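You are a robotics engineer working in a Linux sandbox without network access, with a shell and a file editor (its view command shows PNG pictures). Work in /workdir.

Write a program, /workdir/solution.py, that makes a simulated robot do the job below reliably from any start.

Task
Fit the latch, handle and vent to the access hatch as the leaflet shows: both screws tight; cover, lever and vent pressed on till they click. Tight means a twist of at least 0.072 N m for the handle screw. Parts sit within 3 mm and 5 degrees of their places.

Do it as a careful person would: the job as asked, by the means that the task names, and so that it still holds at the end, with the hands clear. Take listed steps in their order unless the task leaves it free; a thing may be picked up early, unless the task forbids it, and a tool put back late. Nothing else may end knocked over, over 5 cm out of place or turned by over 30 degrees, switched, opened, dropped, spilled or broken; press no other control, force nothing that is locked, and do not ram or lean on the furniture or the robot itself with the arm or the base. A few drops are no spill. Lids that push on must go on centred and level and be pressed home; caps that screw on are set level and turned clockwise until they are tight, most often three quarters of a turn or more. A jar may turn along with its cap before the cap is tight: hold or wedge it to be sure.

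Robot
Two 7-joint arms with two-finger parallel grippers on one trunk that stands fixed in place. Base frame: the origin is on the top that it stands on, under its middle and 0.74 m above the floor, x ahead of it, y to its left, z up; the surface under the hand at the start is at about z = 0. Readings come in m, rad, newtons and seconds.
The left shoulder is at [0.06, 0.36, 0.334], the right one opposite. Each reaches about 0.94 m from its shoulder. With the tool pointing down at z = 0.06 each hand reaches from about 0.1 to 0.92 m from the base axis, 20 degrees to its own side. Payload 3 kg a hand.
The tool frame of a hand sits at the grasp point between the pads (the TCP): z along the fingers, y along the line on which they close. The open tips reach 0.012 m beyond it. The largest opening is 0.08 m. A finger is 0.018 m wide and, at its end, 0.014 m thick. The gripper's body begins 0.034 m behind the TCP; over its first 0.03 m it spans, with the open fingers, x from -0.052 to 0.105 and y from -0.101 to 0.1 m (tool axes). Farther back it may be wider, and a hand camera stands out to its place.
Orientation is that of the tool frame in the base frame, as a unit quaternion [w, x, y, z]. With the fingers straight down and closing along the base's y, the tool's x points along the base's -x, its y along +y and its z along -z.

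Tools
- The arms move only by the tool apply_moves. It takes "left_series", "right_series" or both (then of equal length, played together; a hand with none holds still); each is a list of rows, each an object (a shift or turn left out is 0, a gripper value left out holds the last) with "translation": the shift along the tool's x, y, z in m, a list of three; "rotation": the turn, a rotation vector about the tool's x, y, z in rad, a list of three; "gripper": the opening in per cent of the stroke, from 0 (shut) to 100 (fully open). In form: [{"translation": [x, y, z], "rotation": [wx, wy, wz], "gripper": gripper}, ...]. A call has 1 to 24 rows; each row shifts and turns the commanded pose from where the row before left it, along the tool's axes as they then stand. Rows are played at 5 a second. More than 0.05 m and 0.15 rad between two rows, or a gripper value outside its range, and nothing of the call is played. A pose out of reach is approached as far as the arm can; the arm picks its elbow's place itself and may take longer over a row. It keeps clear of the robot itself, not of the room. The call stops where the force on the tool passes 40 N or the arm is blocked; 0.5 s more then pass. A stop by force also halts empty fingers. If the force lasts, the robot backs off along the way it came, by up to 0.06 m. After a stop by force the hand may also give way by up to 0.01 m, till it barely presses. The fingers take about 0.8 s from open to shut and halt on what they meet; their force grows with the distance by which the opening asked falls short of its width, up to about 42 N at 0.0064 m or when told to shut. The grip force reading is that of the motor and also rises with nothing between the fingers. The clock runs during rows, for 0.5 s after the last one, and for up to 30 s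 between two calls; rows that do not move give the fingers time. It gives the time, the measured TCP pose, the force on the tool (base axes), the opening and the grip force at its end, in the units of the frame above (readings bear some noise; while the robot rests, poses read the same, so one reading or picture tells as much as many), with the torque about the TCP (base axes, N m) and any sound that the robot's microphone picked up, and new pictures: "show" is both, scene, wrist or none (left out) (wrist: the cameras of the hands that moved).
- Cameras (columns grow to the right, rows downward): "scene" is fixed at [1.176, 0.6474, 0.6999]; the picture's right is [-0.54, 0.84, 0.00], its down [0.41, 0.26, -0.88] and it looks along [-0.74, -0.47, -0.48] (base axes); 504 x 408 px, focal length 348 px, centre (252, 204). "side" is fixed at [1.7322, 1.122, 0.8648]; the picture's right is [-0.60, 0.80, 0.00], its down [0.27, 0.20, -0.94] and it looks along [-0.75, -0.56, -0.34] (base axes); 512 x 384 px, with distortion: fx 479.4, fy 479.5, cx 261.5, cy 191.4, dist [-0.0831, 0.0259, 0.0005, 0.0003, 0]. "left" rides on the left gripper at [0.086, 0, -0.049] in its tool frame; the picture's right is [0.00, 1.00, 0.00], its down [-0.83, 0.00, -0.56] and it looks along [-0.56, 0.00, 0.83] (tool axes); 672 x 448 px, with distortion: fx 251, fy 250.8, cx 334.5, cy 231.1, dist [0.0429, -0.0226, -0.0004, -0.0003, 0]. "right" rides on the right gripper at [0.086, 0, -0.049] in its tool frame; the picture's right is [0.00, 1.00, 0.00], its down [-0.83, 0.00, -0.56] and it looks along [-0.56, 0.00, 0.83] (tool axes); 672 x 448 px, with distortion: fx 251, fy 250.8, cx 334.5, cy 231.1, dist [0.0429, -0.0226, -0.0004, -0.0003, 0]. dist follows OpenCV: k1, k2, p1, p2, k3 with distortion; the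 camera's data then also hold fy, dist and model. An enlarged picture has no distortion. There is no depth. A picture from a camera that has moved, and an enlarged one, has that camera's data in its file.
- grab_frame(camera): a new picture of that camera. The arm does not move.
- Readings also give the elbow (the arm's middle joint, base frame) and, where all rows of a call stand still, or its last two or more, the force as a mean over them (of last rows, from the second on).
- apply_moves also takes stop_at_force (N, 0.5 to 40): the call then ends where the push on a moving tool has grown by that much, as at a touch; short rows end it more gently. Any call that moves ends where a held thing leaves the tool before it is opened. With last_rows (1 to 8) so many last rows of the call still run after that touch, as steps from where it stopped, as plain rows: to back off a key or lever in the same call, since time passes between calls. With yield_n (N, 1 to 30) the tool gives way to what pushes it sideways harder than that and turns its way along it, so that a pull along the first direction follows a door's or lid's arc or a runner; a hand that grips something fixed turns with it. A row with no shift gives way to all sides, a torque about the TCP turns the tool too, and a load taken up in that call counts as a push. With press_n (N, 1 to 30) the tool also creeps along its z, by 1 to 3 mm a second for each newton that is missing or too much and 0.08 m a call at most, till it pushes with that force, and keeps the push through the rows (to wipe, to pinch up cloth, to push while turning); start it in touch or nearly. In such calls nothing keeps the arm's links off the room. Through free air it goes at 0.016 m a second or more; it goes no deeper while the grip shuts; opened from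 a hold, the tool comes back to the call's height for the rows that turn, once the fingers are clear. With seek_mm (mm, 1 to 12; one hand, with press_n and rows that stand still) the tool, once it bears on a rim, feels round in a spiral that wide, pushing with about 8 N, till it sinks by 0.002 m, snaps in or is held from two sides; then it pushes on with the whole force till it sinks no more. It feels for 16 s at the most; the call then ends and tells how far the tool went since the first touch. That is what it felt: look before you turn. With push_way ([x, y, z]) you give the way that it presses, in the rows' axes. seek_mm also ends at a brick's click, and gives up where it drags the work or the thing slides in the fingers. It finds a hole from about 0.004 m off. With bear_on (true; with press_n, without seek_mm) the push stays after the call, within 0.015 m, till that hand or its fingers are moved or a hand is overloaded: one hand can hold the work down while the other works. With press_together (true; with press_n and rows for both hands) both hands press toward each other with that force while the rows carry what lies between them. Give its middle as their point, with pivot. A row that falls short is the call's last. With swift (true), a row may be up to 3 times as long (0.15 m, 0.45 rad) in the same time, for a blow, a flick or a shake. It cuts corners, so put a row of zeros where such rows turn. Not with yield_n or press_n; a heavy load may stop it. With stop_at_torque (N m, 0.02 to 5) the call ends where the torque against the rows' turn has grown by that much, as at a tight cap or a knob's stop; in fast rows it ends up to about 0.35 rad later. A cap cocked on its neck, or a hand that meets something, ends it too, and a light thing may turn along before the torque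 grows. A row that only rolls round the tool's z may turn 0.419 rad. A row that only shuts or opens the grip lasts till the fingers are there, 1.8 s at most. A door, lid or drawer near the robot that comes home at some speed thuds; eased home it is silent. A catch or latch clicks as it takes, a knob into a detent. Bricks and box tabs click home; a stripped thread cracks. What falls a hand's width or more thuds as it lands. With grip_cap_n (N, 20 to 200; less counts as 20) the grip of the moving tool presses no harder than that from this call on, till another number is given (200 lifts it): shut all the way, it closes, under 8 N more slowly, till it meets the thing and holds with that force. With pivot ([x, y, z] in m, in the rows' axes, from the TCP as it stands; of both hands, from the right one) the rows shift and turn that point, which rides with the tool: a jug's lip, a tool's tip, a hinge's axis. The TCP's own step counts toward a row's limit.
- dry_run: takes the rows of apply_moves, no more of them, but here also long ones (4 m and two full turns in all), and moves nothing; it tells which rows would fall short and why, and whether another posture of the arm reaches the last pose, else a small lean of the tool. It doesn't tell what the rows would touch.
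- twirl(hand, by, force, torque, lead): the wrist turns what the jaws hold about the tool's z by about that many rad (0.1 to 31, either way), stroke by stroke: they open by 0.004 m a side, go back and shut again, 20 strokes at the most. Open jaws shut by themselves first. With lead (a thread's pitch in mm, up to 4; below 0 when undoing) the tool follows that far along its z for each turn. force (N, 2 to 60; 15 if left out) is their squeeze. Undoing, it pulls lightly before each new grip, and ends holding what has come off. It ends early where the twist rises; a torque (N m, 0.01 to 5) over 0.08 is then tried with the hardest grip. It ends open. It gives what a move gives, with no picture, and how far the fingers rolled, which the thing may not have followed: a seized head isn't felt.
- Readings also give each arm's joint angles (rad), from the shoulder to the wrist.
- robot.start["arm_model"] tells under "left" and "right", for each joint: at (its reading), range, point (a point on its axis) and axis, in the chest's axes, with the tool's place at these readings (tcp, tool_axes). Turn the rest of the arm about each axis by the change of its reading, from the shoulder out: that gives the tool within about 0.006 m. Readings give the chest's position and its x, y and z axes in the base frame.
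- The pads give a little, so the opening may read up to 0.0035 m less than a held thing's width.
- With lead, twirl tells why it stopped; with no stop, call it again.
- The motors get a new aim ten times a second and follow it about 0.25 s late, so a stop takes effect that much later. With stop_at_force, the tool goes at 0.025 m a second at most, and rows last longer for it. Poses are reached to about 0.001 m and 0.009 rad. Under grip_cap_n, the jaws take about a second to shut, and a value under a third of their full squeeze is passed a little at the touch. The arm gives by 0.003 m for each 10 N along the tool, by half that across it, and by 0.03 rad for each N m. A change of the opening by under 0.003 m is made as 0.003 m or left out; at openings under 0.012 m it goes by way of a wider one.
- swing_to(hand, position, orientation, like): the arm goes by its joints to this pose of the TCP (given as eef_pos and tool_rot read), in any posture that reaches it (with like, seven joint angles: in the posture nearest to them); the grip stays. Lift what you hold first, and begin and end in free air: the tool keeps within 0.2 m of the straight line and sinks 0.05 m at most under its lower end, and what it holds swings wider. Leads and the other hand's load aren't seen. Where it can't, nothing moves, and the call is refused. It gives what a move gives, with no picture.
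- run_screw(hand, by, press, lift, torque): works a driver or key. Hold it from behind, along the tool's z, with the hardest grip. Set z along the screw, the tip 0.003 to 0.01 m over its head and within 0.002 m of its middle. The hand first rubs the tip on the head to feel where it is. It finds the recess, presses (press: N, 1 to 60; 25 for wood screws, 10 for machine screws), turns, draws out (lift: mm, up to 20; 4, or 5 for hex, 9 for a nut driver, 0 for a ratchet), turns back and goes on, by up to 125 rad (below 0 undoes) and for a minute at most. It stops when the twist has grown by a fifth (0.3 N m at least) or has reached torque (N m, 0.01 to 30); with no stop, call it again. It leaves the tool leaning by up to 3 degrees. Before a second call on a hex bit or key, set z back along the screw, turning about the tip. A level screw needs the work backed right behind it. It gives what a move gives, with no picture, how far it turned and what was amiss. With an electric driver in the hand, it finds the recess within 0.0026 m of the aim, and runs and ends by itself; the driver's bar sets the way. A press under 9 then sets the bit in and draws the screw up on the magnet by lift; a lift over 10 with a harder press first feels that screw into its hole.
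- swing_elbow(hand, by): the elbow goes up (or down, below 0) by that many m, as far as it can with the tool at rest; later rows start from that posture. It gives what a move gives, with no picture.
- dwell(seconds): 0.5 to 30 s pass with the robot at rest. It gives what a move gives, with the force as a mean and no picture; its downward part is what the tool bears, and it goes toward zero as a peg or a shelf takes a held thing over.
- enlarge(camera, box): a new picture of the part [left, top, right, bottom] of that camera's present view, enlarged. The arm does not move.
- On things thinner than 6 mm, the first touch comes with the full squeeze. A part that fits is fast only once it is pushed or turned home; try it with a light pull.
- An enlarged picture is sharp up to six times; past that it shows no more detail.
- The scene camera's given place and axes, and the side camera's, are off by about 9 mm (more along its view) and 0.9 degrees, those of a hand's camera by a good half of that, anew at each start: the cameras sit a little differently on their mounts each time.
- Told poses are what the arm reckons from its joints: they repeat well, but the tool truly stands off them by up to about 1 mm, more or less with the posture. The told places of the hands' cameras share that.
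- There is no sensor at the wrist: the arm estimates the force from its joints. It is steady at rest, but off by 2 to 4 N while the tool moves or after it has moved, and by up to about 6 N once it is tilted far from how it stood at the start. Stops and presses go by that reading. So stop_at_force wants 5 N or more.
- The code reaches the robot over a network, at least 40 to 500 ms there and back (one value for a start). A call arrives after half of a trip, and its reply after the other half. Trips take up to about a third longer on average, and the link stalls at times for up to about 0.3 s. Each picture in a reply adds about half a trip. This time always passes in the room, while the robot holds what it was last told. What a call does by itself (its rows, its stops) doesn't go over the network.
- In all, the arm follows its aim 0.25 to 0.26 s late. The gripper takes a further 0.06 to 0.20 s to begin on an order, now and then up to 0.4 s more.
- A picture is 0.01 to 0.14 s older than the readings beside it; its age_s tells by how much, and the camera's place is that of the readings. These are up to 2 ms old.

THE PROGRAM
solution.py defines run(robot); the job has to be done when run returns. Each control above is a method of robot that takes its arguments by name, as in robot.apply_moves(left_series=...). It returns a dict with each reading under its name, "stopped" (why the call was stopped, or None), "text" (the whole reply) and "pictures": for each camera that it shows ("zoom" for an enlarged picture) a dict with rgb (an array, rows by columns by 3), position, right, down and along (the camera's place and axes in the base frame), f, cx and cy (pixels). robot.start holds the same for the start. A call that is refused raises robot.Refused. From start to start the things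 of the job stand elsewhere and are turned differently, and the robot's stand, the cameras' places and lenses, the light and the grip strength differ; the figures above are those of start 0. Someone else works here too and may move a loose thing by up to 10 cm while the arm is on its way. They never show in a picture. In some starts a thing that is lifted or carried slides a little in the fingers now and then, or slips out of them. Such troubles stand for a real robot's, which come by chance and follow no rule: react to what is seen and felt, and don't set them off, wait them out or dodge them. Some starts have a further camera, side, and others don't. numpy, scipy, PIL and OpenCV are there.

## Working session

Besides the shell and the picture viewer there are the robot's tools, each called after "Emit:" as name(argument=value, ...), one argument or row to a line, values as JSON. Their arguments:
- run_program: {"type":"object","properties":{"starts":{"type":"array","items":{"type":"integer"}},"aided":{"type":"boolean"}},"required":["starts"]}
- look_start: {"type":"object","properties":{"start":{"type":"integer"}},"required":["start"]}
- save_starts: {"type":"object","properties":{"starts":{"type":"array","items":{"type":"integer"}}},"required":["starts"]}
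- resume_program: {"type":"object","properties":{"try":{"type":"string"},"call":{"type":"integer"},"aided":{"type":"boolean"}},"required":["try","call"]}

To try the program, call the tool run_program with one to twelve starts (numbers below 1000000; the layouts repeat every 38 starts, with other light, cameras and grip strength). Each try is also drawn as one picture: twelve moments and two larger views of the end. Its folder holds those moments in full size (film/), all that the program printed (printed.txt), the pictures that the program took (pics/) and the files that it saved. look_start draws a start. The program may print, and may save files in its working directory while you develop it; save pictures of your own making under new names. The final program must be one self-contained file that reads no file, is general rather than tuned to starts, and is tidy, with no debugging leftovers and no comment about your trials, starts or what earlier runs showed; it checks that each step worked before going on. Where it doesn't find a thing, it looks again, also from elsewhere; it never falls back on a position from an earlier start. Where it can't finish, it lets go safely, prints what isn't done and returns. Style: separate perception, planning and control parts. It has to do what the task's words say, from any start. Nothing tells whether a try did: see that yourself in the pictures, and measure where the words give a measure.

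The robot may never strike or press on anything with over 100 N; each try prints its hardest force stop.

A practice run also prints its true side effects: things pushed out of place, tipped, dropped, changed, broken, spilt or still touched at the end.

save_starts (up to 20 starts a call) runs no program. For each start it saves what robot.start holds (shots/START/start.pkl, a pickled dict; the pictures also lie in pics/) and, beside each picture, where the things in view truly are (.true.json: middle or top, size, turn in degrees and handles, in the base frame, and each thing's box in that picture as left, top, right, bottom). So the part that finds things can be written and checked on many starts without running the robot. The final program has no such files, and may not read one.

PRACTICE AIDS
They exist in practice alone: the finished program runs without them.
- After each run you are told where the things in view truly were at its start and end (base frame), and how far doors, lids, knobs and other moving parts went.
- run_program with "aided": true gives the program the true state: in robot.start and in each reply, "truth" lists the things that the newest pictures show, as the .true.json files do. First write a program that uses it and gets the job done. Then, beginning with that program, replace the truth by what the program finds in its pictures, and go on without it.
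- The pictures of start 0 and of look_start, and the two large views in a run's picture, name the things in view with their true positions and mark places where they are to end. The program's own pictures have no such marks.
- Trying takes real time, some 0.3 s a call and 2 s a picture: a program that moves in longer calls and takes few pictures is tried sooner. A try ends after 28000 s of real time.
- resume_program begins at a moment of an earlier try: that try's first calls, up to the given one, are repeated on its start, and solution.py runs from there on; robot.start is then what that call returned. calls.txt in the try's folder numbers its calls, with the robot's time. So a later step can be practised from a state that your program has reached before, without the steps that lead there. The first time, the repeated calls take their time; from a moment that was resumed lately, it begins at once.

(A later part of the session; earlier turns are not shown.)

View /workdir/pics/m.png

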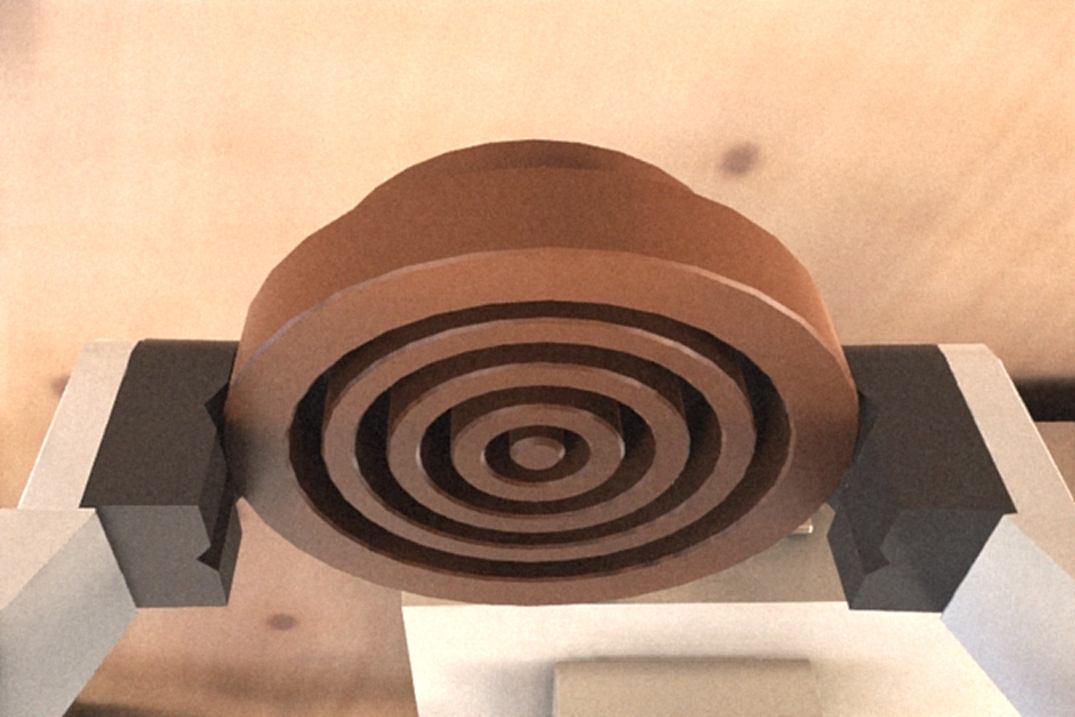

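```bash
cd /workdir; wc -l src/*.py; cat src/b_parts.py
```

```text
   127 src/a_geometry.py
    99 src/b_models.py
   189 src/b_parts.py
   246 src/c_perception.py
   362 src/c_search.py
   109 src/d_kinematics.py
   297 src/e_planning.py
   233 src/f_choices.py
   324 src/f_moves.py
   165 src/g_control.py
   305 src/h_sight.py
   201 src/i_handling.py
   367 src/j_job.py
  3024 total


class Kind:
    """A sort of part: its shape, its symmetries, where it can be pinched and how it can lie.

    A pinch is a point, the line along which the fingers close, the width there, and how far
    the tips have to reach past the point for a safe hold (below zero they may stay short of it).
    A round part is the same after any turn about its z axis.
    """

    def __init__(self, name, shape, pinches=(), turns=1, is_round=False, ups=(EZ,), others=()):
        self.name, self.shape, self.is_round = name, shape.finish(), is_round
        self.pinches = [(np.array(point) * MM, unit(axis), width * MM, past * MM) for point, axis, width, past in pinches]
        self.turns, turns = turns, 24 if is_round else turns
        self.symmetries = [other @ turn(EZ, 2 * math.pi * i / turns) for other in (np.eye(4), *others)
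                           for i in range(turns)]
        self.corners = shape.corners()
        self.middle = (self.corners.min(0) + self.corners.max(0)) / 2
        self.radius = np.linalg.norm(self.corners - self.middle, axis=1).max()
        self.ups = [unit(up) for up in ups]

    def lying(self, up, x, y, yaw, level=0.0):
        """The pose in which the part rests on a level top with that side up and its middle over x, y."""
        rotation = rotations(EZ, yaw) @ axes_from(up, EY if abs(up[1]) < 0.9 else EZ).T
        middle = rotation @ self.middle
        return frame((x - middle[0], y - middle[1], level - (self.corners @ up).min()), rotation)


HATCH_TOP = 55 * MM
SPINDLE_AXIS = shift(-62 * MM, 38 * MM)
VENT_AXIS = shift(62 * MM, -22 * MM)
SCREW_PITCH = 19.5 * MM
SCREW_TOP = 4 * MM * EZ
# The walls around the hatch's holes by which it can be dragged: where, along which yaw, and the opening to do it with.
HATCH_WALLS = (((0.1037, -0.022, 0.05), 90 * DEG, 50.5 * MM), ((0.062, -0.0733, 0.05), 0.0, 69.5 * MM),
               ((-0.062, 0.0725, 0.058), 0.0, 55 * MM), ((-0.0995, 0.038, 0.058), 90 * DEG, 61 * MM))


def hatch_shape():
    shape = Shape(3).box((-125, 125), (-95, 95), (15, 55))
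    shape.square((-62, 38, 55), (53.4, 53.4)).ring((-62, 38, 52.5), 25.2).ring((62, -22, 55), 45)
    shape.ring((-81.5, 38, 52.5), 5.6).ring((-42.5, 38, 52.5), 5.6).square((-62, 95, 33), (21.6, 20), EY)
    for xs in ((-109, -43), (43, 109)):
        shape.box(xs, (-104, -95), (15, 57), drawn=False)
    return shape.box((-123, 123), (-93, 93), (0, 15), drawn=False)


def latch_shape():
    shape = Shape(1.5).box((-10, 10), (-19, 57.3), (0, 18.4)).box((-28, 28), (57.3, 60.3), (0, 18.4), 0.3)
    shape.box((-7, 7), (58.3, 71), (2.7, 15.7), 2.3)
    return shape.square((0, 0, 18.4), (9.6, 9.6)).square((0, 0, 0), (9.6, 9.6), -EZ)


def plate_shape():
    shape = Shape(1.5).box((-26, 26), (-26, 26), (0, 9.8))
    for z, up in ((9.8, 1), (0, -1)):
        shape.ring((0, 0, z), 13.2, up).ring((-19.5, 0, z), 6, up).ring((19.5, 0, z), 6, up)
    return shape


def vent_shape():
    shape = Shape(2).cylinder(58, (12, 20.7)).cylinder(43, (0, 12))
    for index, diameter in enumerate((46, 40, 34, 28, 22, 16, 10, 5)):
        shape.ring((0, 0, 20.7), diameter, dark=(-1) ** index)
    return shape


def cover_shape():
    return Shape(1.5).box((-29.5, 29.5), (-29.5, 29.5), (0, 14.8), 0.4).ring((0, 0, 14.8), 15)


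def cassette_shape():
    return Shape(1.2).cylinder(24, (0, 9.5)).ring((0, 0, 9.5), 15).ring((0, 0, 0), 15, -1)


def screw_shape():
    shape = Shape(0.8).cylinder(9, (0, 1.5), rims=(-1,)).cylinder(9, (0.5, 3.9), radius=1.3, rims=(1,))
    shape.ring((0, 0, 4), 7.1, dark=0).ring((0, 0, 4), 5.8, dark=0)
    return shape.cylinder(4.8, (-22.1, 0), radius=0.9, rims=(-1,))


def lever_shape():
    shape = Shape(2).cylinder(20, (1.2, 42.8)).cylinder(16, (0, 44.8), drawn=False)
    shape.ring((0, 0, 44.8), 16, dark=0).ring((0, 0, 0), 18, -1, 0).square((0, 0, 0), (8.8, 8.8), -EZ)
    shape.box((0, 111.6), (-8.9, 8.9), (30.2, 43.3), 3.2)
    for side in (1, -1):
        shape.square((59.6, 0, 36.75 + 6.55 * side), (99.2, 13), side * EZ, 0, 0.3)
        shape.square((59.6, 8.9 * side, 36.75), (99.2, 8.3), side * EY, 0, 0.3)
    return shape


def driver_shape():
    """Its origin is the tip of the bit."""
    shape = Shape(3).box((-20.9, 20.9), (-20.9, 20.9), (112.5, 220.7), 6.2).cylinder(28.6, (94.5, 113), rims=(-1,))
    for side in (1, -1):
        shape.square((20.9 * side, 0, 158.5), (25.8, 64), side * EX)
    shape.cylinder(6.7, (0, 87), rims=()).cylinder(18, (86, 95), drawn=False)
    return shape.box((-3, 3), (-21, 31), (99, 110), drawn=False)


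HATCH = Kind("hatch", hatch_shape())
LATCH = Kind("latch", latch_shape(), [((0, 43, 9.2), EX, 20, -4.5), ((0, 25, 9.2), EZ, 18.4, -4.5),
                                      ((0, 26, 9.2), EX, 20, -4.5), *(((x, 58.8, 9.2), EY, 3, 2) for x in (-21, 21))],
             ups=(EZ, -EZ, (0.972, -0.236, 0), (-0.972, -0.236, 0)))
SPINDLE = Kind("spindle", Shape(1.5).box((-3.9, 3.9), (-3.9, 3.9), (-36, 36), 0.8),
               [((0, 0, 27), EY, 8, 1.5), ((0, 0, 0), EY, 8, 1)], turns=4, ups=(EX,), others=[turn(EX, math.pi)])
CASSETTE = Kind("cassette", cassette_shape(), [((0, 0, 4.75), EY, 24, -0.5), ((0, 0, 4.75), EZ, 9.5, 0)],
                is_round=True, ups=(EZ, EX), others=[shift(z=9.5 * MM) @ turn(EX, math.pi)])
PLATE = Kind("plate", plate_shape(), [((0, 0, 4.9), EY, 52, -1.5), ((0, 0, 4.9), EX, 52, -1.5)], turns=2,
             ups=(EZ, -EZ, EX, EY))
SCREW = Kind("screw", screw_shape(), [((0, 0, 1.7), EY, 9, 2.5), ((0, 0, -9.1), (-0.116, 0, 0.993), 26.6, 2)],
             is_round=True, ups=((0.993, 0, 0.116), EX))
COVER = Kind("cover", cover_shape(), [((0, 0, 7.4), EY, 59, -3.5)], turns=4, ups=(EZ, -EZ, EX))
LEVER = Kind("lever", lever_shape(), [((0, 0, 10), EX, 20, 2), ((0, 0, 18), EY, 20, 2)]
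             + [((x, 0, 36.75), *across) for x in (38, 23, 56, 76) for across in ((EY, 18, -1.5), (EZ, 13.1, -3))]
             + [((0, 0, 22.4), EZ, 44.8, 0)],
             ups=(EY, -EY, -EZ))
VENT = Kind("vent", vent_shape(), [((0, 0, 16.3), EY, 58, -0.5)], is_round=True, ups=(EZ, -EZ))
DRIVER = Kind("driver", driver_shape(), [((0, 0, 192), EY, 41.8, 9)])

# Where each part goes, in the leaflet's order: its place in the hatch's frame, how far short of
# that place the fingers let go of it, and the straight way by which it gets that far.
Seat = collections.namedtuple("Seat", "name kind home short way")
SEATS = [Seat(name, kind, home, np.array(short) * MM, np.array(way) * MM) for name, kind, home, short, way in (
    ("latch", LATCH, shift(-62 * MM, 37.7 * MM, 23.5 * MM), (0, 27, 0), (0, -58, 0)),
    ("spindle", SPINDLE, SPINDLE_AXIS @ shift(z=54 * MM), (0, 0, 0), (0, 0, -42)),
    ("cassette", CASSETTE, SPINDLE_AXIS @ shift(z=42 * MM), (0, 0, 9.3), (0, 0, -43)),
    ("rose plate", PLATE, SPINDLE_AXIS @ shift(z=52.5 * MM), (0, 0, 0), (0, 0, -42)),
    ("first screw", SCREW, SPINDLE_AXIS @ shift(-SCREW_PITCH, 0, 62.3 * MM), (0, 0, 9.5), (0, 0, -20)),
    ("second screw", SCREW, SPINDLE_AXIS @ shift(SCREW_PITCH, 0, 62.3 * MM), (0, 0, 9.5), (0, 0, -20)),
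    ("rose cover", COVER, SPINDLE_AXIS @ shift(z=55 * MM), (0, 0, 1), (0, 0, -39)),
    ("lever", LEVER, SPINDLE_AXIS @ flat(0, 0, 70 * MM, -90 * DEG), (0, 0, 5), (0, 0, -20)),
    ("vent", VENT, VENT_AXIS @ shift(z=43 * MM), (0, 0, 2), (0, 0, -15)))]


def holders_shape():
    """The blocks that hold driver, spindle and lever. The origin is on the bench under the driver."""
    shape = Shape(2.5).box((-52.7, 52.7), (-35, 35), (0, 70)).ring((0, 0, 70), 11)
    shape.box((-45, 71), (101.3, 141.3), (0, 20)).ring((-32, 121.3, 20), 12.5)
    shape.ring((10, 121.3, 20), 6.5).ring((52, 121.3, 20), 6.5)
    shape.box((-25, 94), (188.2, 217.8), (0, 12), 2.5).box((82.3, 94), (188.2, 217.8), (9, 42), 2.5)
    return shape.box((-14.4, -6.6), (199, 206.8), (12, 28), 0.5).finish()


def leaflet_shape():
    """The leaflet on its stand, seen from the same origin as the holders."""
    shape = Shape().box((18, 452), (-330, -100), (58, 74), drawn=False)
    for xs in ((24, 62), (406, 444)):
        shape.box(xs, (-330, -115), (0, 60), drawn=False)
    return shape.box((21, 449), (-373, -43), (195, 211), drawn=False, rotation=rotations(EX, -54 * DEG))


def surroundings_shape():
    """The bench, and with room to spare what stands beside the work."""
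    shape = Shape().box((-900, 1500), (-900, 900), (-100, 0), drawn=False)
    shape.box((10, 462), (-560, -285), (0, 350), drawn=False)
    return shape.box((575, 1100), (-900, -80), (0, 900), drawn=False).box((600, 1100), (-80, 270), (0, 60), drawn=False)


def landmarks_shape():
    """What shows the bench from afar: the holders, the driver in its holder and the leaflet."""
    shape, page = holders_shape(), Shape(12).box((26, 446), (-353, -47), (196, 200), rotation=rotations(EX, -54 * DEG))
    shape.edges = np.vstack([shape.edges, DRIVER.shape.edges, page.edges])
    shape.solids += DRIVER.shape.solids + page.solids
    return shape


PLATE_IN_RECESS = plate_shape().square((0, 0, 2.5), (53.2, 53.2), dark=0).finish()
SCREW_HOLE = Shape(0.8).ring((0, 0, 0), 6).cylinder(5, (-3, -2), drawn=False).finish()
HOLDERS = holders_shape()
LANDMARKS = landmarks_shape()
LEAFLET = leaflet_shape()
SURROUNDINGS = surroundings_shape()
DRIVER_IN_HOLDER = shift(z=6 * MM)
SPINDLE_IN_HOLDER = shift(-32 * MM, 121.3 * MM, 40 * MM)


def hand_shape(opening):
    """The gripper in the tool frame. The first four solids are the pads."""
    shape, half = Shape(), opening / MM / 2
    for x, zs, ys in ((6, (-6, 12), (0, 14)), (9, (-6, 9), (0, 14)),
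                      (10, (-14, -6), (3, 20)), (10.5, (-34, -14), (8, 26))):
        for side in (-1, 1):
            shape.box((-x, x), sorted(side * (half + y) for y in ys), zs, drawn=False)
    for xs, y, zs in (((-22, 22), 103, (-64, -34)), ((-32, 32), 104, (-104, -56)), ((-53, -28), 18, (-84, -43)),
                      ((28, 72), 8, (-104, -68)), ((-46, 46), 100, (-152, -104))):
        shape.box(xs, (-y, y), zs, drawn=False)
    shape.box((73, 98), (-18, 18), (-80, -52), drawn=False, rotation=rotations(EY, -34 * DEG))
    return shape.cylinder(96, (-200, -152), drawn=False)
```

```bash
cd /workdir; cat src/b_models.py; cat dev/t95.py
```

```text
# ======================================================================================
# Models of the things (all sizes in this part are given in millimetres)
# ======================================================================================

class Shape:
    """A thing's solids, for clearance and hiding, and points along its edges, for matching pictures.

    An edge point has a tangent, the normals of the two faces that meet there, the direction in which
    the picture is known to be darker (or zeros), the radius to which the edge is rounded, and a weight.
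    """

    def __init__(self, spacing=2.0):
        self.spacing = spacing * MM
        self.solids = []
        self.edges = np.zeros((0, 17))
        self.owners = []

    def add_edges(self, points, tangents, first, second, radius=0.0, darker=(0, 0, 0), weight=1.0):
        columns = [np.broadcast_to(c, points.shape) for c in (points, tangents, first, second, darker)]
        self.edges = np.vstack([self.edges, np.column_stack(columns + [np.tile((radius, weight), (len(points), 1))])])
        self.owners += [len(self.solids) - 1] * len(points)

    def add_line(self, a, b, first, second, radius=0.0, darker=(0, 0, 0), weight=1.0):
        count = max(2, round(np.linalg.norm(b - a) / self.spacing))
        points = a + np.outer((np.arange(count) + 0.5) / count, b - a)
        self.add_edges(points, unit(b - a), first, second, radius, darker, weight)

    def circle(self, pose, radius):
        count = max(12, round(2 * math.pi * radius / self.spacing))
        outward = rotations(EZ, np.arange(count) * 2 * math.pi / count)[:, :, 0] @ pose[:3, :3].T
        return pose[:3, 3] + radius * outward, np.cross(pose[:3, 2], outward), outward

    def box(self, xs, ys, zs, radius=0.0, drawn=True, rotation=None):
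        low, high = np.array([xs, ys, zs]).T * MM
        pose, half = frame((low + high) / 2, rotation), (high - low) / 2
        self.solids.append((False, pose, half))
        core = half - radius * MM
        for i, j, k in ((0, 1, 2), (1, 2, 0), (2, 0, 1)) if drawn else ():
            for first, second in itertools.product((pose[:3, j], -pose[:3, j]), (pose[:3, k], -pose[:3, k])):
                middle, along = pose[:3, 3] + first * core[j] + second * core[k], pose[:3, i] * core[i]
                self.add_line(middle - along, middle + along, first, second, radius * MM)
        return self

    def cylinder(self, diameter, zs, centre=(0, 0), radius=0.0, rims=(-1, 1), drawn=True):
        size, half = diameter * MM / 2, (zs[1] - zs[0]) * MM / 2
        pose = shift(centre[0] * MM, centre[1] * MM, (zs[0] + zs[1]) * MM / 2)
        self.solids.append((True, pose, np.array([size, size, half])))
        if drawn:
            along = EZ * (half - radius * MM)
            for end in rims:
                points, tangents, outward = self.circle(moved(pose, end * along), size - radius * MM)
                self.add_edges(points, tangents, outward, end * EZ, radius * MM)
            for first, second in itertools.product((EX, -EX), (EY, -EY)):
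                self.add_line(pose[:3, 3] - along, pose[:3, 3] + along, first, second, size)
        return self

    def ring(self, centre, diameter, up=1, dark=1):
        """A circle on a level face; dark is 1 where it is darker inside, -1 where outside."""
        points, tangents, outward = self.circle(frame(np.array(centre) * MM), diameter * MM / 2)
        self.add_edges(points, tangents, up * EZ, up * EZ, darker=-dark * outward)
        return self

    def square(self, centre, size, normal=EZ, dark=1, weight=1.0):
        axes = axes_from(normal, EY if abs(normal[2]) else EZ)
        centre, (u, v) = np.array(centre) * MM, (axes[:, :2] * np.array(size) * MM / 2).T
        for out, along in ((u, v), (-u, v), (v, u), (-v, u)):
            self.add_line(centre + out - along, centre + out + along, normal, normal, 0.0, -dark * unit(out), weight)
        return self

    def finish(self):
        """Drops the edges that lie inside or against another solid."""
        points, _, first, second, _, radius, _ = self.columns()
        surface = points + unit(first + second) * (radius[:, None] + 0.2 * MM)
        buried = np.zeros(len(points), bool)
        for index, (is_round, pose, half) in enumerate(self.solids):
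            buried |= is_inside(is_round, half, apply(inverse(pose), surface)) & (np.array(self.owners) != index)
        self.edges = self.edges[~buried | np.all(first == second, 1)]
        return self

    def columns(self):
        e = self.edges
        return e[:, 0:3], e[:, 3:6], e[:, 6:9], e[:, 9:12], e[:, 12:15], e[:, 15], e[:, 16]

    def placed(self, pose):
        return [(is_round, pose @ own, half) for is_round, own, half in self.solids]

    def corners(self):
        """Points that span the thing's convex hull."""
        signs = np.array(list(itertools.product((-1, 1), repeat=3)))
        rim = rotations(EZ, np.arange(16) * math.pi / 8)[:, :, 0]
        return np.vstack([apply(pose, (np.vstack([rim + EZ, rim - EZ]) if is_round else signs) * half)
                          for is_round, pose, half in self.solids])


def is_inside(is_round, half, points):
    inside = np.all(np.abs(points) <= half, -1)
    return inside & (np.hypot(points[..., 0], points[..., 1]) <= half[0]) if is_round else inside
from t76 import *
import re,glob
out=[]
for d in sorted(glob.glob('/workdir/runs/03[4-8]_*')):
    if not os.path.exists(d+'/my/ck_10.pkl'): continue
    L=open(d+'/log.txt').read().split('STEP 10')[1].split('\n')
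    def first(k): return next((int(re.search(r'#(\d+)',l).group(1)) for l in L if k in l),None)
    cc,cg,cm=first('confirm vent'),first('glance vent'),first('measure_load vent')
    if not cm or cm-cg!=5 or cg-cc>4: continue
    job=job_at(d,10); Z=zooms_by_call(d,job); R=replies(d); side=job.hand.side; w=job.world; v=w.parts[-1]
    if R[cg+2][2].get(side+'_finger_gap',0)<.06: print('side?',d); continue
    zs=[c for c in range(cc-6,cc+1) if R[c][0]=='enlarge'][-2:]
    def pic(c,op):
        p=Z[c]; p.tool=p.told@inverse(Hand.TOLD_MOUNT); p.in_the_way=hand_shape(op).placed(p.tool)[:9]; return p
    P=[pic(c,.08) for c in zs+[cg]]; Hd=pic(cm,.0565)
    r=R[cg+3][2]; q=r[side+'_tool_rot']; T=frame(r[side+'_eef_pos'],Rotation.from_quat([*q[1:],q[0]]).as_matrix())
    out.append((d[-3:],P,Hd,T,v.pose)); print(d[-3:],end=' ')
pickle.dump(out,open('/tmp/vent.pkl','wb'))
p=out[1][2]; cv2.imwrite('/workdir/pics/m.png',cv2.resize(np.clip(p.rgb[...,::-1]*1.6,0,255).astype('u1'),None,fx=1.6,fy=1.6,interpolation=cv2.INTER_CUBIC))
```

```bash
cd /workdir; cat src/c_perception.py
```

```text
# ======================================================================================
# Perception: pictures and model matching
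# ======================================================================================

class Picture:
    """A picture without distortion. Its true place is the told one times the mount's error."""

    def __init__(self, data, mount=None):
        self.rgb = np.ascontiguousarray(data["rgb"])
        self.focal, self.centre = data["f"], np.array([data["cx"], data["cy"]])
        if "dist" in data:
            matrix = np.array([[data["f"], 0, data["cx"]], [0, data["fy"], data["cy"]], [0, 0, 1]])
            plain = np.array([[data["f"], 0, data["cx"]], [0, data["f"], data["cy"]], [0, 0, 1]])
            self.rgb = cv2.undistort(self.rgb, matrix, np.array(data["dist"], float), None, plain)
        self.centre = self.centre - 0.5
        axes = Rotation.from_matrix(np.column_stack([data["right"], data["down"], data["along"]])).as_matrix()
        self.told = frame(data["position"], axes)
        self.mount = np.eye(4) if mount is None else mount
        self.size = np.array(self.rgb.shape[1::-1])
        self.in_the_way = []
        self.tones = cv2.GaussianBlur(tones_of(self.rgb), (0, 0), 0.7)

    @property
    def pose(self):
        return self.told @ self.mount

    def edges(self):
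        return edge_pixels(self)

    def project(self, points, pose=None):
        local = apply(inverse(self.pose if pose is None else pose), points)
        depth = np.maximum(local[..., 2], 1e-3)
        return self.centre + self.focal * local[..., :2] / depth[..., None], depth

    def shows(self, pixels, margin=3):
        return np.all((pixels > margin) & (pixels < self.size - 1 - margin), -1)

    def ray(self, pixels):
        pixels = np.asarray(pixels, float)
        local = np.concatenate([(pixels - self.centre) / self.focal, np.ones(pixels.shape[:-1] + (1,))], -1)
        return unit(local) @ self.pose[:3, :3].T


def tones_of(rgb):
    """Brightness and two hues on a logarithmic scale, so that steps do not depend on the light."""
    log = np.log(rgb.astype(np.float32) + 12)
    mixing = np.array([[0.3, 0.5, 0.2], [1, 0, -1], [-0.5, 1, -0.5]], np.float32)
    return log @ mixing.T


def sample(image, pixels):
    """The image's values at an array of pixels (..., 2)."""
    shape = pixels.shape[:-1]
    points = pixels.reshape(-1, 2).astype(np.float32)
    width = 1024
    padded = np.zeros((-(-max(len(points), 1) // width) * width, 2), np.float32)
    padded[:len(points)] = points
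    values = cv2.remap(image, padded.reshape(-1, width, 2), None, cv2.INTER_LINEAR, borderMode=cv2.BORDER_REPLICATE)
    return values.reshape((-1,) + image.shape[2:])[:len(points)].reshape(shape + image.shape[2:])


def hidden(points, eye, solids, grow=0.0):
    """Which points are hidden from the eye. Unless it is grown, a solid does not hide what lies in it."""
    blocked = np.zeros(len(points), bool)
    if not len(points):
        return blocked
    middle = points.mean(0)
    spread = np.linalg.norm(points - middle, axis=1).max()
    sight = eye - middle
    for is_round, pose, half in solids:
        offset = pose[:3, 3] - middle
        nearest = np.clip(offset @ sight / (sight @ sight), 0, 1) * sight
        if np.linalg.norm(offset - nearest) > spread + np.linalg.norm(half) + grow:
            continue
        start = (points - pose[:3, 3]) @ pose[:3, :3]
        way = (eye - points) @ pose[:3, :3]
        way[np.abs(way) < 1e-9] = 1e-9
        size = half + grow
        ends = np.sort([(-size - start) / way, (size - start) / way], 0)
        enter, leave = ends[0].max(1), ends[1].min(1)
        if is_round:
            a, b = np.sum(way[:, :2] ** 2, 1), np.sum(start[:, :2] * way[:, :2], 1)
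            root = np.sqrt(np.maximum(b * b - a * (np.sum(start[:, :2] ** 2, 1) - size[0] ** 2), 0))
            enter, leave = np.maximum(enter, (-b - root) / a), np.minimum(leave, (-b + root) / a)
        crossing = (enter < leave) & (leave > 0) & (enter < 1)
        blocked |= crossing if grow else crossing & ~is_inside(is_round, half + 0.3 * MM, start)
    return blocked


def visible_edges(shape, eye):
    """The edge points seen from an eye in the shape's frame: points, tangents, darker sides, weights."""
    points, tangents, first, second, darker, radius, weights = shape.columns()
    sight = unit(eye - points)
    facing_first, facing_second = np.sum(sight * first, 1), np.sum(sight * second, 1)
    outline = facing_first * facing_second < 0
    across = unit(np.cross(tangents, sight))
    across *= np.sign(np.sum(across * (first + second), 1))[:, None]
    points = points + radius[:, None] * np.where(outline[:, None], across, unit(first + second))
    crease = np.select([radius < 1.1 * MM, radius < 2.2 * MM], [1.0, 0.3], 0.0)
    weights = weights * np.where(outline, 1.0, crease * (facing_first > 0.12) * (facing_second > 0))
    weights = weights * np.linalg.norm(np.cross(tangents, sight), axis=1)
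    keep = weights > 0.05
    keep[keep] = ~hidden(points[keep], eye, shape.solids)
    return points[keep], tangents[keep], darker[keep], weights[keep]


class EdgeMatches:
    """For each edge point of a shape that a picture shows, the picture's edges near it."""

    FAINT = 0.022

    def __init__(self, picture, camera, shape, pose, reach, blockers):
        eye = camera[:3, 3]
        points, tangents, darker, weights = visible_edges(shape, apply(inverse(pose), eye))
        points, tangents, darker = apply(pose, points), tangents @ pose[:3, :3].T, darker @ pose[:3, :3].T
        pixels, depth = picture.project(points, camera)
        keep = picture.shows(pixels)
        keep[keep] = ~hidden(points[keep], eye, blockers, -0.5 * MM)
        keep[keep] = ~hidden(points[keep], eye, picture.in_the_way, 0.8 * MM)
        self.share = weights[keep].sum() / max(weights.sum(), 1e-9)
        self.points, self.weights, self.pixels = points[keep], weights[keep], pixels[keep]
        self.scale = picture.focal / (np.median(depth[keep]) if keep.any() else 1.0)
        along = unit(picture.project(self.points + tangents[keep] * 1e-4, camera)[0] - self.pixels)
        self.normals = along[:, ::-1] * (-1, 1)
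        toward_dark = picture.project(self.points + darker[keep] * 1e-4, camera)[0] - self.pixels
        polarity = np.sign(np.sum(toward_dark * self.normals, 1)) * np.any(darker[keep] != 0, 1)
        axial = -np.sum(self.normals * (self.pixels - picture.centre), 1) / picture.focal
        self.slopes = np.column_stack([self.normals, axial]) @ camera[:3, :3].T * (picture.focal / depth[keep])[:, None]
        self.find_edges(picture, along, polarity, max(reach * self.scale, 3.0),
                        np.clip(shape.spacing * self.scale / 4, 0.7, 3.0))

    def find_edges(self, picture, along, polarity, reach, width):
        steps = np.arange(-math.ceil(reach) - 2, math.ceil(reach) + 3, dtype=float)
        lines = self.pixels[:, None] + steps[:, None] * self.normals[:, None]
        profile = sum(sample(picture.tones, lines + side * width * along[:, None]) for side in (-1, 0, 1)) / 3
        slope = (profile[:, 2:] - profile[:, :-2]) / 2
        strength = np.linalg.norm(slope, axis=2)
        strength[slope[:, :, 0] * polarity[:, None] > 0] = 0
        before, peak, after = strength[:, :-2], strength[:, 1:-1], strength[:, 2:]
        is_peak = (peak > before) & (peak >= after) & picture.shows(lines[:, 2:-2], 1)
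        self.offsets = steps[2:-2] + np.where(is_peak, (before - after) / np.minimum(
            2 * (before + after - 2 * peak), -1e-9), 0)
        self.strength = np.where(is_peak, peak, 0)
        self.belief = self.strength ** 2 / (self.strength ** 2 + self.FAINT ** 2)

    def pull(self, expected, blur):
        """Where each point's edge most likely lies, and how sure that is."""
        near = self.belief * np.exp(-0.5 * ((self.offsets - expected[:, None]) / blur) ** 2)
        votes = near * np.sqrt(self.strength) + 1e-12
        best = near.max(1)
        return np.sum(votes * self.offsets, 1) / votes.sum(1), best / (best + 0.15)

    def support(self, blur):
        """The weighted count of the points that have an edge at their place, and of all points."""
        best = np.max(self.belief * np.exp(-0.5 * (self.offsets / blur) ** 2), 1)
        return float(best @ self.weights), float(self.weights.sum())


def twist_slopes(matches, pivot):
    """How the matches' pixels move with a shift and a turn about the pivot, in the pivot's axes."""
    axes = pivot[:3, :3]
    return np.hstack([matches.slopes @ axes, np.cross(matches.points - pivot[:3, 3], matches.slopes) @ axes])


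def twisted(pivot, twist):
    """The motion that a twist about the pivot stands for."""
    return pivot @ frame(twist[:3], rotation_of(twist[3:])) @ inverse(pivot)


def spread(x, y, z, roll, pitch, yaw):
    """How far a pose may be off: three shifts in millimetres and three turns in degrees."""
    return np.maximum([x * MM, y * MM, z * MM, roll * DEG, pitch * DEG, yaw * DEG], 1e-6)


class Fit:
    """Refines a shape's pose on pictures, and with mount_spread also the error of the camera's mount.

    The pose moves about the pivot, as far as its spread allows. Each place from which the
    pictures were taken may be off by what the arm's readings are.
    """

    ARM_ERROR = spread(0.4, 0.4, 0.4, 0.05, 0.05, 0.05)
    FINEST = 0.15 * MM
    # The edge points of one picture err together, so they count as no more than so many.
    INDEPENDENT = 16

    def __init__(self, pictures, shape, pose, pose_spread, reach, blockers=(), pivot=None, mount_spread=None, start=0):
        self.pictures, self.shape, self.blockers, self.first_pose = pictures, shape, blockers, pose
        self.pivot = frame(apply(pose, shape.corners().mean(0))) if pivot is None else pivot
        places = [tuple(np.round(p.told[:3, 3] / (3 * MM))) for p in pictures]
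        self.stations = [sorted(set(places)).index(place) for place in places]
        count = len(set(places))
        spreads = [pose_spread, np.full(6, 1e-6) if mount_spread is None else mount_spread]
        self.stiffness = np.concatenate(spreads + [self.ARM_ERROR if count > 1 else np.full(6, 1e-6)] * count) ** -2.0
        self.state = np.zeros(len(self.stiffness))
        self.state[:6] = start
        self.information = np.diag(self.stiffness)
        while reach > 0.5 * MM:
            self.improve(reach, reach / 2.5)
            reach /= 2.5
        self.improve(0.5 * MM, 0.4 * MM)
        final = self.matches(1 * MM)
        counts = np.array([m.support(max(1.0, 0.35 * MM * m.scale)) for m in final])
        found, self.count = counts.sum(0)
        self.score, self.evidence = found / max(self.count, 8), found - 0.5 * self.count
        self.share = max(m.share for m in final)
        self.merit = self.score * min(1.0, 0.4 + self.share)

    @property
    def pose(self):
        return rigid(twisted(self.pivot, self.state[:6]) @ self.first_pose)

    @property
    def mount_change(self):
        return twisted(np.eye(4), self.state[6:12])

    def camera(self, index):
        own = self.state[12 + 6 * self.stations[index]:][:6]
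        return self.pictures[index].pose @ self.mount_change @ twisted(np.eye(4), own)

    def matches(self, reach):
        return [EdgeMatches(p, self.camera(i), self.shape, self.pose, reach, self.blockers)
                for i, p in enumerate(self.pictures)]

    def improve(self, reach, next_reach):
        matches = self.matches(reach)
        slopes = []
        for i, m in enumerate(matches):
            rows = np.zeros((len(m.points), len(self.state)))
            rows[:, :6] = twist_slopes(m, moved(self.pivot, self.pivot[:3, :3] @ self.state[:3]))
            rows[:, 6:12] = rows[:, 12 + 6 * self.stations[i]:][:, :6] = -twist_slopes(m, self.camera(i))
            slopes.append(rows)
        step = np.zeros(len(self.state))
        for blur in np.geomspace(reach / 2, max(next_reach / 2.5, self.FINEST), 5):
            self.information, pull = np.diag(self.stiffness), -self.stiffness * self.state
            for m, rows in zip(matches, slopes):
                width = max(blur * m.scale, 1.0)
                target, sure = m.pull(rows @ step, width)
                weights = sure * m.weights * min(1.0, self.INDEPENDENT / max(m.weights.sum(), 1)) / (0.6 * width) ** 2
                self.information += rows.T @ (rows * weights[:, None])
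                pull += rows.T @ (weights * target)
            step = np.linalg.solve(self.information, pull)
        self.state += step
```

```bash
cd /workdir; cat src/h_sight.py
```

```text
# ======================================================================================
# Control: looking
# ======================================================================================

def look_for_bench(hands):
    """Raises both hands, looks across the bench from there, and gives its rough pose."""
    for hand in hands:
        hand.glide(frame((*hand.pose[:2, 3], 0.46), hand.pose[:3, :3]), step=45 * MM)
    found = [(0.0, None)]
    for aside in (0, 25 * DEG, -25 * DEG, 55 * DEG, -55 * DEG):
        for hand in hands:
            place = place_of(plan_rest(hand))
            yaw = math.atan2(-place[1], 0.5 - place[0]) - aside * np.sign(place[1])
            hand.go(frame(place, downward(yaw, 5 * DEG)))
            picture = hand.wide_picture()
            found += [find_bench(picture, near) for _, near in sorted(yellow_places(picture), key=lambda b: -b[0])[:3]]
        score, bench = max(found, key=lambda item: item[0])
        if aside and score > 0.14:
            return bench
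    raise Trouble("the bench with the driver was not found")


def level_points(pose, xs, ys, z):
    return apply(pose, [(x, y, z) for x in xs for y in ys])


def lie_over(pose, x, y, places):
    return is_inside(False, np.array([x, y, 1]), apply(inverse(pose), places))


class Sight:
    """Moves the camera of a hand about and keeps the world up to date with what it shows."""

    PATCH = np.array([[-0.2, -0.11], [0.59, 0.31]])
    TILES = ((-0.06, 0.18), (0.19, 0.18), (0.44, 0.18), (0.44, -0.01), (0.19, -0.01), (-0.06, -0.01))
    # The merit of a fit that is believed where a thing is expected, and of one that ends a search.
    SURE, PLAIN = 0.55, 0.7

    def __init__(self, hand):
        self.hand, self.world = hand, hand.world
        self.is_calibrated = False

    def views(self, points, distance, slant, count=1, earlier=(), without=(), margin=12 * MM, azimuth=None):
        """Pictures of the points from so many sides."""
        pictures = []
        self.hand.open_wide()
        for _ in range(count):
            eyes = [place_of(picture.pose) for picture in (*earlier, *pictures)]
            self.hand.go_to_any(plan_views(self.hand, points, distance, slant, eyes, azimuth, without))
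            pictures.append(self.hand.zoom(points, margin))
        return pictures

    def match(self, thing, pictures, poses, pose_spread, reach, restarts=0, pivot=None):
        shape = PLATE_IN_RECESS if thing.kind is PLATE and thing.fitted else thing.kind.shape
        return best_fit(pictures, shape, poses, pose_spread, reach, self.world.solids([thing]), restarts, pivot)

    # The whole bench

    def tile_view(self, x, y, earlier):
        """A picture of one tile of the bench. A later one makes a point of what the earlier ones missed."""
        points = level_points(self.world.bench, x + np.linspace(-0.125, 0.125, 9), y + np.linspace(-0.095, 0.095, 7), 4 * MM)
        fixed = self.world.solids(self.world.parts)
        points = points[Solids(fixed + SURROUNDINGS.placed(self.world.bench)).distances(points).min(-1) > 0]
        if len(points) < 4:
            return []
        missed = [points[hidden(points, place_of(picture.pose), fixed)] for picture in earlier]
        try:
            return self.views(np.vstack([points] + 3 * missed), 0.33, (20 if earlier else 12) * DEG, 1, earlier)
        except Unreachable:
            return []

    def scan(self, earlier=None):
        """One more picture of each tile, added to its earlier ones."""
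        return [before + self.tile_view(*tile, before) for tile, before in zip(self.TILES, earlier or [[]] * 6)]

    def survey(self):
        """Finds the hatch, the error of the camera's mount, the exact place of the holders, and the parts."""
        world, spindle = self.world, next(part for part in self.world.parts if part.kind is SPINDLE)
        tiles = self.scan()
        world.hatch.pose = find_hatch(sum(tiles, []), world.bench, self.PATCH, world.shapes()).pose
        tiles = self.scan(tiles)
        far = sum(tiles, [])
        self.calibrate(far)
        world.bench = refine_bench(far, world.bench, [(HATCH.shape, world.hatch.pose)]).pose
        world.driver.pose, spindle.pose = world.bench @ DRIVER_IN_HOLDER, world.bench @ SPINDLE_IN_HOLDER
        world.is_surveyed = True
        self.list_parts(far)

    def list_parts(self, pictures):
        """Finds the parts whose places are not known, the plainest first."""
        order = (VENT, COVER, PLATE, LATCH, CASSETTE, LEVER, SPINDLE, SCREW)
        for part in sorted((part for part in self.world.parts if part.pose is None), key=lambda p: order.index(p.kind)):
            fits = self.candidates(part, pictures, self.PATCH, False)
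            part.pose = fits[0].pose if fits and fits[0].merit > 0.4 else None

    def review(self):
        """Looks over the whole bench again, for things that are no longer where they were."""
        pictures = sum(self.scan(self.scan()), [])
        for part in self.world.loose():
            fit = self.match(part, pictures, [part.pose], LYING_SPREAD, 3 * MM)
            if fit.score < 0.35 and part.kind is not SPINDLE:
                part.pose = None
        self.list_parts(pictures)

    # The hatch

    def hatch_views(self, count):
        top = level_points(self.world.hatch.pose, (-0.125, 0.125), (-0.095, 0.095), HATCH_TOP)
        return self.views(top, 0.3 if self.hand.load is None else 0.2, 20 * DEG, count, margin=0.06)

    def calibrate(self, far=()):
        """Finds the error of the camera's mount, by the hatch as it is seen from afar and from close by."""
        world, pose = self.world, self.world.hatch.pose
        riders = [solid for part in world.riders() for solid in part.kind.shape.placed(part.pose)]
        detail = (level_points(pose @ VENT_AXIS, (-0.03, 0.065), (-0.075, 0.03), HATCH_TOP) if riders
                  else level_points(pose @ SPINDLE_AXIS, (-0.035, 0.035), (-0.035, 0.057), HATCH_TOP))
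        fit = fit_mount(far or self.hatch_views(5), self.views(detail, 0.16, 35 * DEG, 3), self.hand.mount, pose, riders)
        if fit.score < 0.6:
            raise Trouble("the hatch was not found")
        world.move_hatch(fit.pose)
        self.is_calibrated = True

    def locate_hatch(self):
        """Checks the hatch's pose from above, and searches for it where it has gone."""
        world, hatch, pictures = self.world, self.world.hatch, self.hatch_views(2)
        fit = self.match(hatch, pictures, [hatch.pose], spread(4, 4, 0, 0, 0, 2), 6 * MM, 8)
        for attempt in range(3):
            if fit.score > 0.75:
                break
            pictures += sum(self.scan(), []) if attempt else []
            pose = find_hatch(pictures, world.bench, self.PATCH, world.shapes([hatch, *world.parts])).pose
            blockers = world.solids([hatch, *world.parts]) + [
                solid for part in world.riders() for solid in part.kind.shape.placed(pose @ inverse(hatch.pose) @ part.pose)]
            fit = best_fit(pictures, HATCH.shape, [pose, hatch.pose], spread(4, 4, 0, 0, 0, 2), 6 * MM, blockers, 6)
        if fit.score < 0.55:
            raise Trouble("the hatch was not found")
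        world.move_hatch(fit.pose)

    def refit_hatch(self, pictures, near, anchor=None):
        """Corrects the hatch's pose by what close pictures show around a place, of it or of a part on it."""
        hatch = self.world.hatch
        anchor = anchor or hatch
        fit = self.match(anchor, pictures, [anchor.pose], spread(1.5, 1.5, 0, 0, 0, 0.3), 3 * MM, 6, frame(near))
        if fit.count > 20:
            if fit.score < 0.5:
                raise Trouble(f"the {anchor.name} is not where it was")
            self.world.move_hatch(fit.pose @ inverse(anchor.pose) @ hatch.pose)

    # Loose parts

    def candidates(self, part, pictures, patch, thorough):
        world = self.world
        solids = Solids(world.solids([part]))

        def is_free(height):
            return lambda places: solids.distances(places + (height + 4 * MM) * EZ).min(-1) > 3 * MM

        def on_hatch(places):
            return lie_over(world.hatch.pose, 0.125, 0.095, places) & is_free(HATCH_TOP)(places)

        def by_plate(places):
            return lie_over(world.hatch.pose @ SPINDLE_AXIS, 0.042, 0.042, places)

        levels = [(0.0, (lambda places: np.ones(len(places), bool)) if part.kind is LEVER else is_free(0.0), True)]
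        if part.taken_from is not None:
            levels.append((HATCH_TOP, on_hatch, True))
            levels += [(HATCH_TOP, on_hatch, False), (HATCH_TOP, by_plate, False)] * (part.kind is SCREW)
        return search_part(part.kind, pictures, world.bench, patch, world.shapes([part]), levels, thorough)

    def confirm(self, part, pose):
        """Looks closely at a place where the part may be, and gives the best fit there."""
        kind, part.pose = part.kind, pose
        is_standing = kind is SPINDLE and abs(pose[2, 2]) > 0.9
        pictures = self.views(apply(pose, kind.corners), 0.14 + kind.radius, 28 * DEG, 2, without=[part])
        rests = [] if kind is LEVER or is_standing else resting_like(self.world, kind, pose)
        rests = [rest for rest in rests if has_room(self.world, part, rest)]
        fits = [self.match(part, pictures, rests, LYING_SPREAD, 4 * MM, 3)] if rests else []
        if kind is LEVER and is_on_spindle(self.world, pose):
            rests = [drooping_like(self.world, pose)]
            fits = [self.match(part, pictures, rests, DROOPING_SPREAD, 3 * MM, 4, rests[0])]
            fits[0].merit += 0.1
        if not fits or fits[0].merit < self.PLAIN:
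            fits.append(self.match(part, pictures, [pose], STANDING_SPREAD if is_standing else 0.6 * PROPPED_SPREAD,
                                   4 * MM, 8))
            fits[-1].merit -= 0.08 * bool(rests)
        part.pose = None
        for fit in fits if kind is SCREW else ():
            # Half hidden, a screw would fit the edge of almost anything.
            fit.merit *= min(1.0, 0.2 + fit.share)
        return max(fits, key=lambda fit: fit.merit)

    def search(self, part, pictures, patch):
        """Looks closely at the likeliest places that pictures of a patch show, and gives the fits there."""
        def promise(fit):
            middle = apply(fit.pose, part.kind.middle)
            return fit.merit - 0.15 * sum(np.linalg.norm(middle - place) < 12 * MM for place in part.searched)

        tried = []
        for thorough in (False, True):
            for fit in sorted(self.candidates(part, pictures, patch, thorough), key=promise)[:-4:-1]:
                if fit.merit > 0.35 and all(has_shifted(part.kind, fit.pose, pose, 6 * MM) for pose in tried):
                    tried.append(fit.pose)
                    part.searched.append(apply(fit.pose, part.kind.middle))
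                    with contextlib.suppress(Unreachable):
                        yield self.confirm(part, fit.pose)
                    part.pose = None

    def locate(self, part):
        """Finds a part: where it was, else around there, else anywhere on the bench.

        A screw that has been seen again and again without being got hold of may be a mere mark.
        """
        sure, best = self.SURE + 0.03 * (part.kind is SCREW), None
        part.sightings += 1
        if part.pose is not None:
            part.last_place = part.middle if part.last_place is None else part.last_place
            best = self.confirm(part, part.pose)
        elif part.taken_from is not None:
            with contextlib.suppress(Unreachable):
                best = self.confirm(part, part.taken_from)
            best, part.pose = best if best and best.merit > self.PLAIN else None, None
        if best is None or best.merit < (self.PLAIN if part.kind is SCREW and part.sightings > 2 else sure):
            for pictures, patch in self.ever_wider(part.last_place, best and best.pictures):
                for fit in self.search(part, pictures, patch):
                    best = fit if best is None or fit.merit > best.merit else best
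                    if best.merit > self.PLAIN:
                        break
                if best is not None and best.merit > (sure if patch is self.PATCH else self.PLAIN):
                    break
            else:
                raise Trouble(f"the {part.name} was not found")
        part.pose, part.last_place = best.pose, None

    def ever_wider(self, place, close_ups):
        """Pictures and the patches that they show: around the place if there is one, then of the whole bench."""
        def around(reach):
            middle = apply(inverse(self.world.bench), place)[:2]
            return np.clip([middle - reach, middle + reach], *self.PATCH)

        if close_ups:
            yield close_ups, around(0.05)
        if place is not None:
            points = level_points(self.world.bench, *np.linspace(*around(0.13), 6).T, 0.02)
            yield self.views(points, 0.3, 18 * DEG, 3), around(0.13)
        for _ in range(2):
            self.locate_hatch()
            yield sum(self.scan(self.scan()), []), self.PATCH

    def glance(self, thing, pose_spread, least=0.45):
        """Corrects a thing's pose by one picture from where the hand is. Tells False if it is seen to be gone."""
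        picture = self.hand.zoom(apply(thing.pose, thing.kind.corners), 8 * MM)
        fit = self.match(thing, [picture], [thing.pose], pose_spread, 3 * MM, 2)
        if abs(fit.state[2]) > 1.5 * MM:
            fit = self.match(thing, [picture], [thing.pose], pose_spread * (3, 3, 1, 1, 1, 1), 3 * MM, 2)
        if fit.share > 0.3 and fit.score > least:
            thing.pose = fit.pose
        return fit.share <= 0.3 or fit.score > least

    # What the hand holds

    def measure_load(self, thing, guesses=()):
        """Measures how a thing sits between the fingers."""
        hand, (kind, held) = self.hand, self.hand.load
        picture = hand.zoom(apply(hand.pose @ held, kind.corners), 10 * MM, is_of_load=True)
        poses = [hand.pose @ guess for guess in (held, *guesses)]
        if kind is SCREW:
            fit = fit_held_screw(picture, poses, hand.pose[:3, 1], self.world.solids())
        else:
            fit = self.match(thing, [picture], poses, NUDGED_SPREAD if guesses else HELD_SPREAD[kind], 2.5 * MM, 4, hand.pose)
            sunk = self.match(thing, [picture], [moved(fit.pose, -EZ * depth * MM) for depth in range(3, 20, 3)],
                              HELD_SPREAD[kind] * (1, 1, 2, 1, 2, 1), 2.5 * MM, 2, hand.pose)
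            fit = sunk if sunk.score > fit.score + 0.035 else fit
            if fit.score < 0.7:
                slid = self.match(thing, [picture], poses, SLID_SPREAD, 6 * MM, 24, hand.pose)
                fit = slid if slid.score > fit.score + 0.1 else fit
        if fit.score < 0.4:
            raise Trouble(f"the {thing.name} does not sit in the fingers as it should")
        hand.load = kind, inverse(hand.pose) @ fit.pose

    # What has been fitted

    def inspect(self, part):
        """Looks at a part that was left at its seat. Gives its pose there, or None if it is not there."""
        world, kind = self.world, part.kind
        guess = world.hatch.pose @ part.seat.home if part.pose is None else part.pose
        home = seated_like(world, part, guess)
        points = apply(home, kind.corners)
        points = points[points[:, 2] > 0.05] if kind is not LATCH else points[kind.corners[:, 1] > 0.05]
        azimuths = [yaw_of(home) + turned * DEG for turned in (60, 120)] if kind is LATCH else [None, None]
        tall = [] if kind is not SCREW else [other for other in world.parts if other.kind is SPINDLE]
        ignored = [thing for thing in (world.hatch, *world.riders())[kind is LATCH:] if thing not in tall]
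        pictures = []
        for azimuth in azimuths:
            pictures += self.views(points, 0.13 + kind.radius, (45 if kind is LATCH else 32) * DEG, 1, pictures,
                                   ignored, 25 * MM, azimuth)
        before, part.pose = part.pose, home
        try:
            self.refit_hatch(pictures, points.mean(0), world.hatch if kind is COVER else anchor_of(world, part))
        finally:
            home, part.pose = part.pose, before
        fits = fits_at_seat(kind, pictures, home, guess, world.solids([part, world.hatch] if kind is CASSETTE else [part]))
        fits = [fit for fit in fits if misfit(world, part, fit.pose)[1] > -2.2 * MM]
        return max(fits, key=lambda fit: fit.merit).pose if fits else None
```

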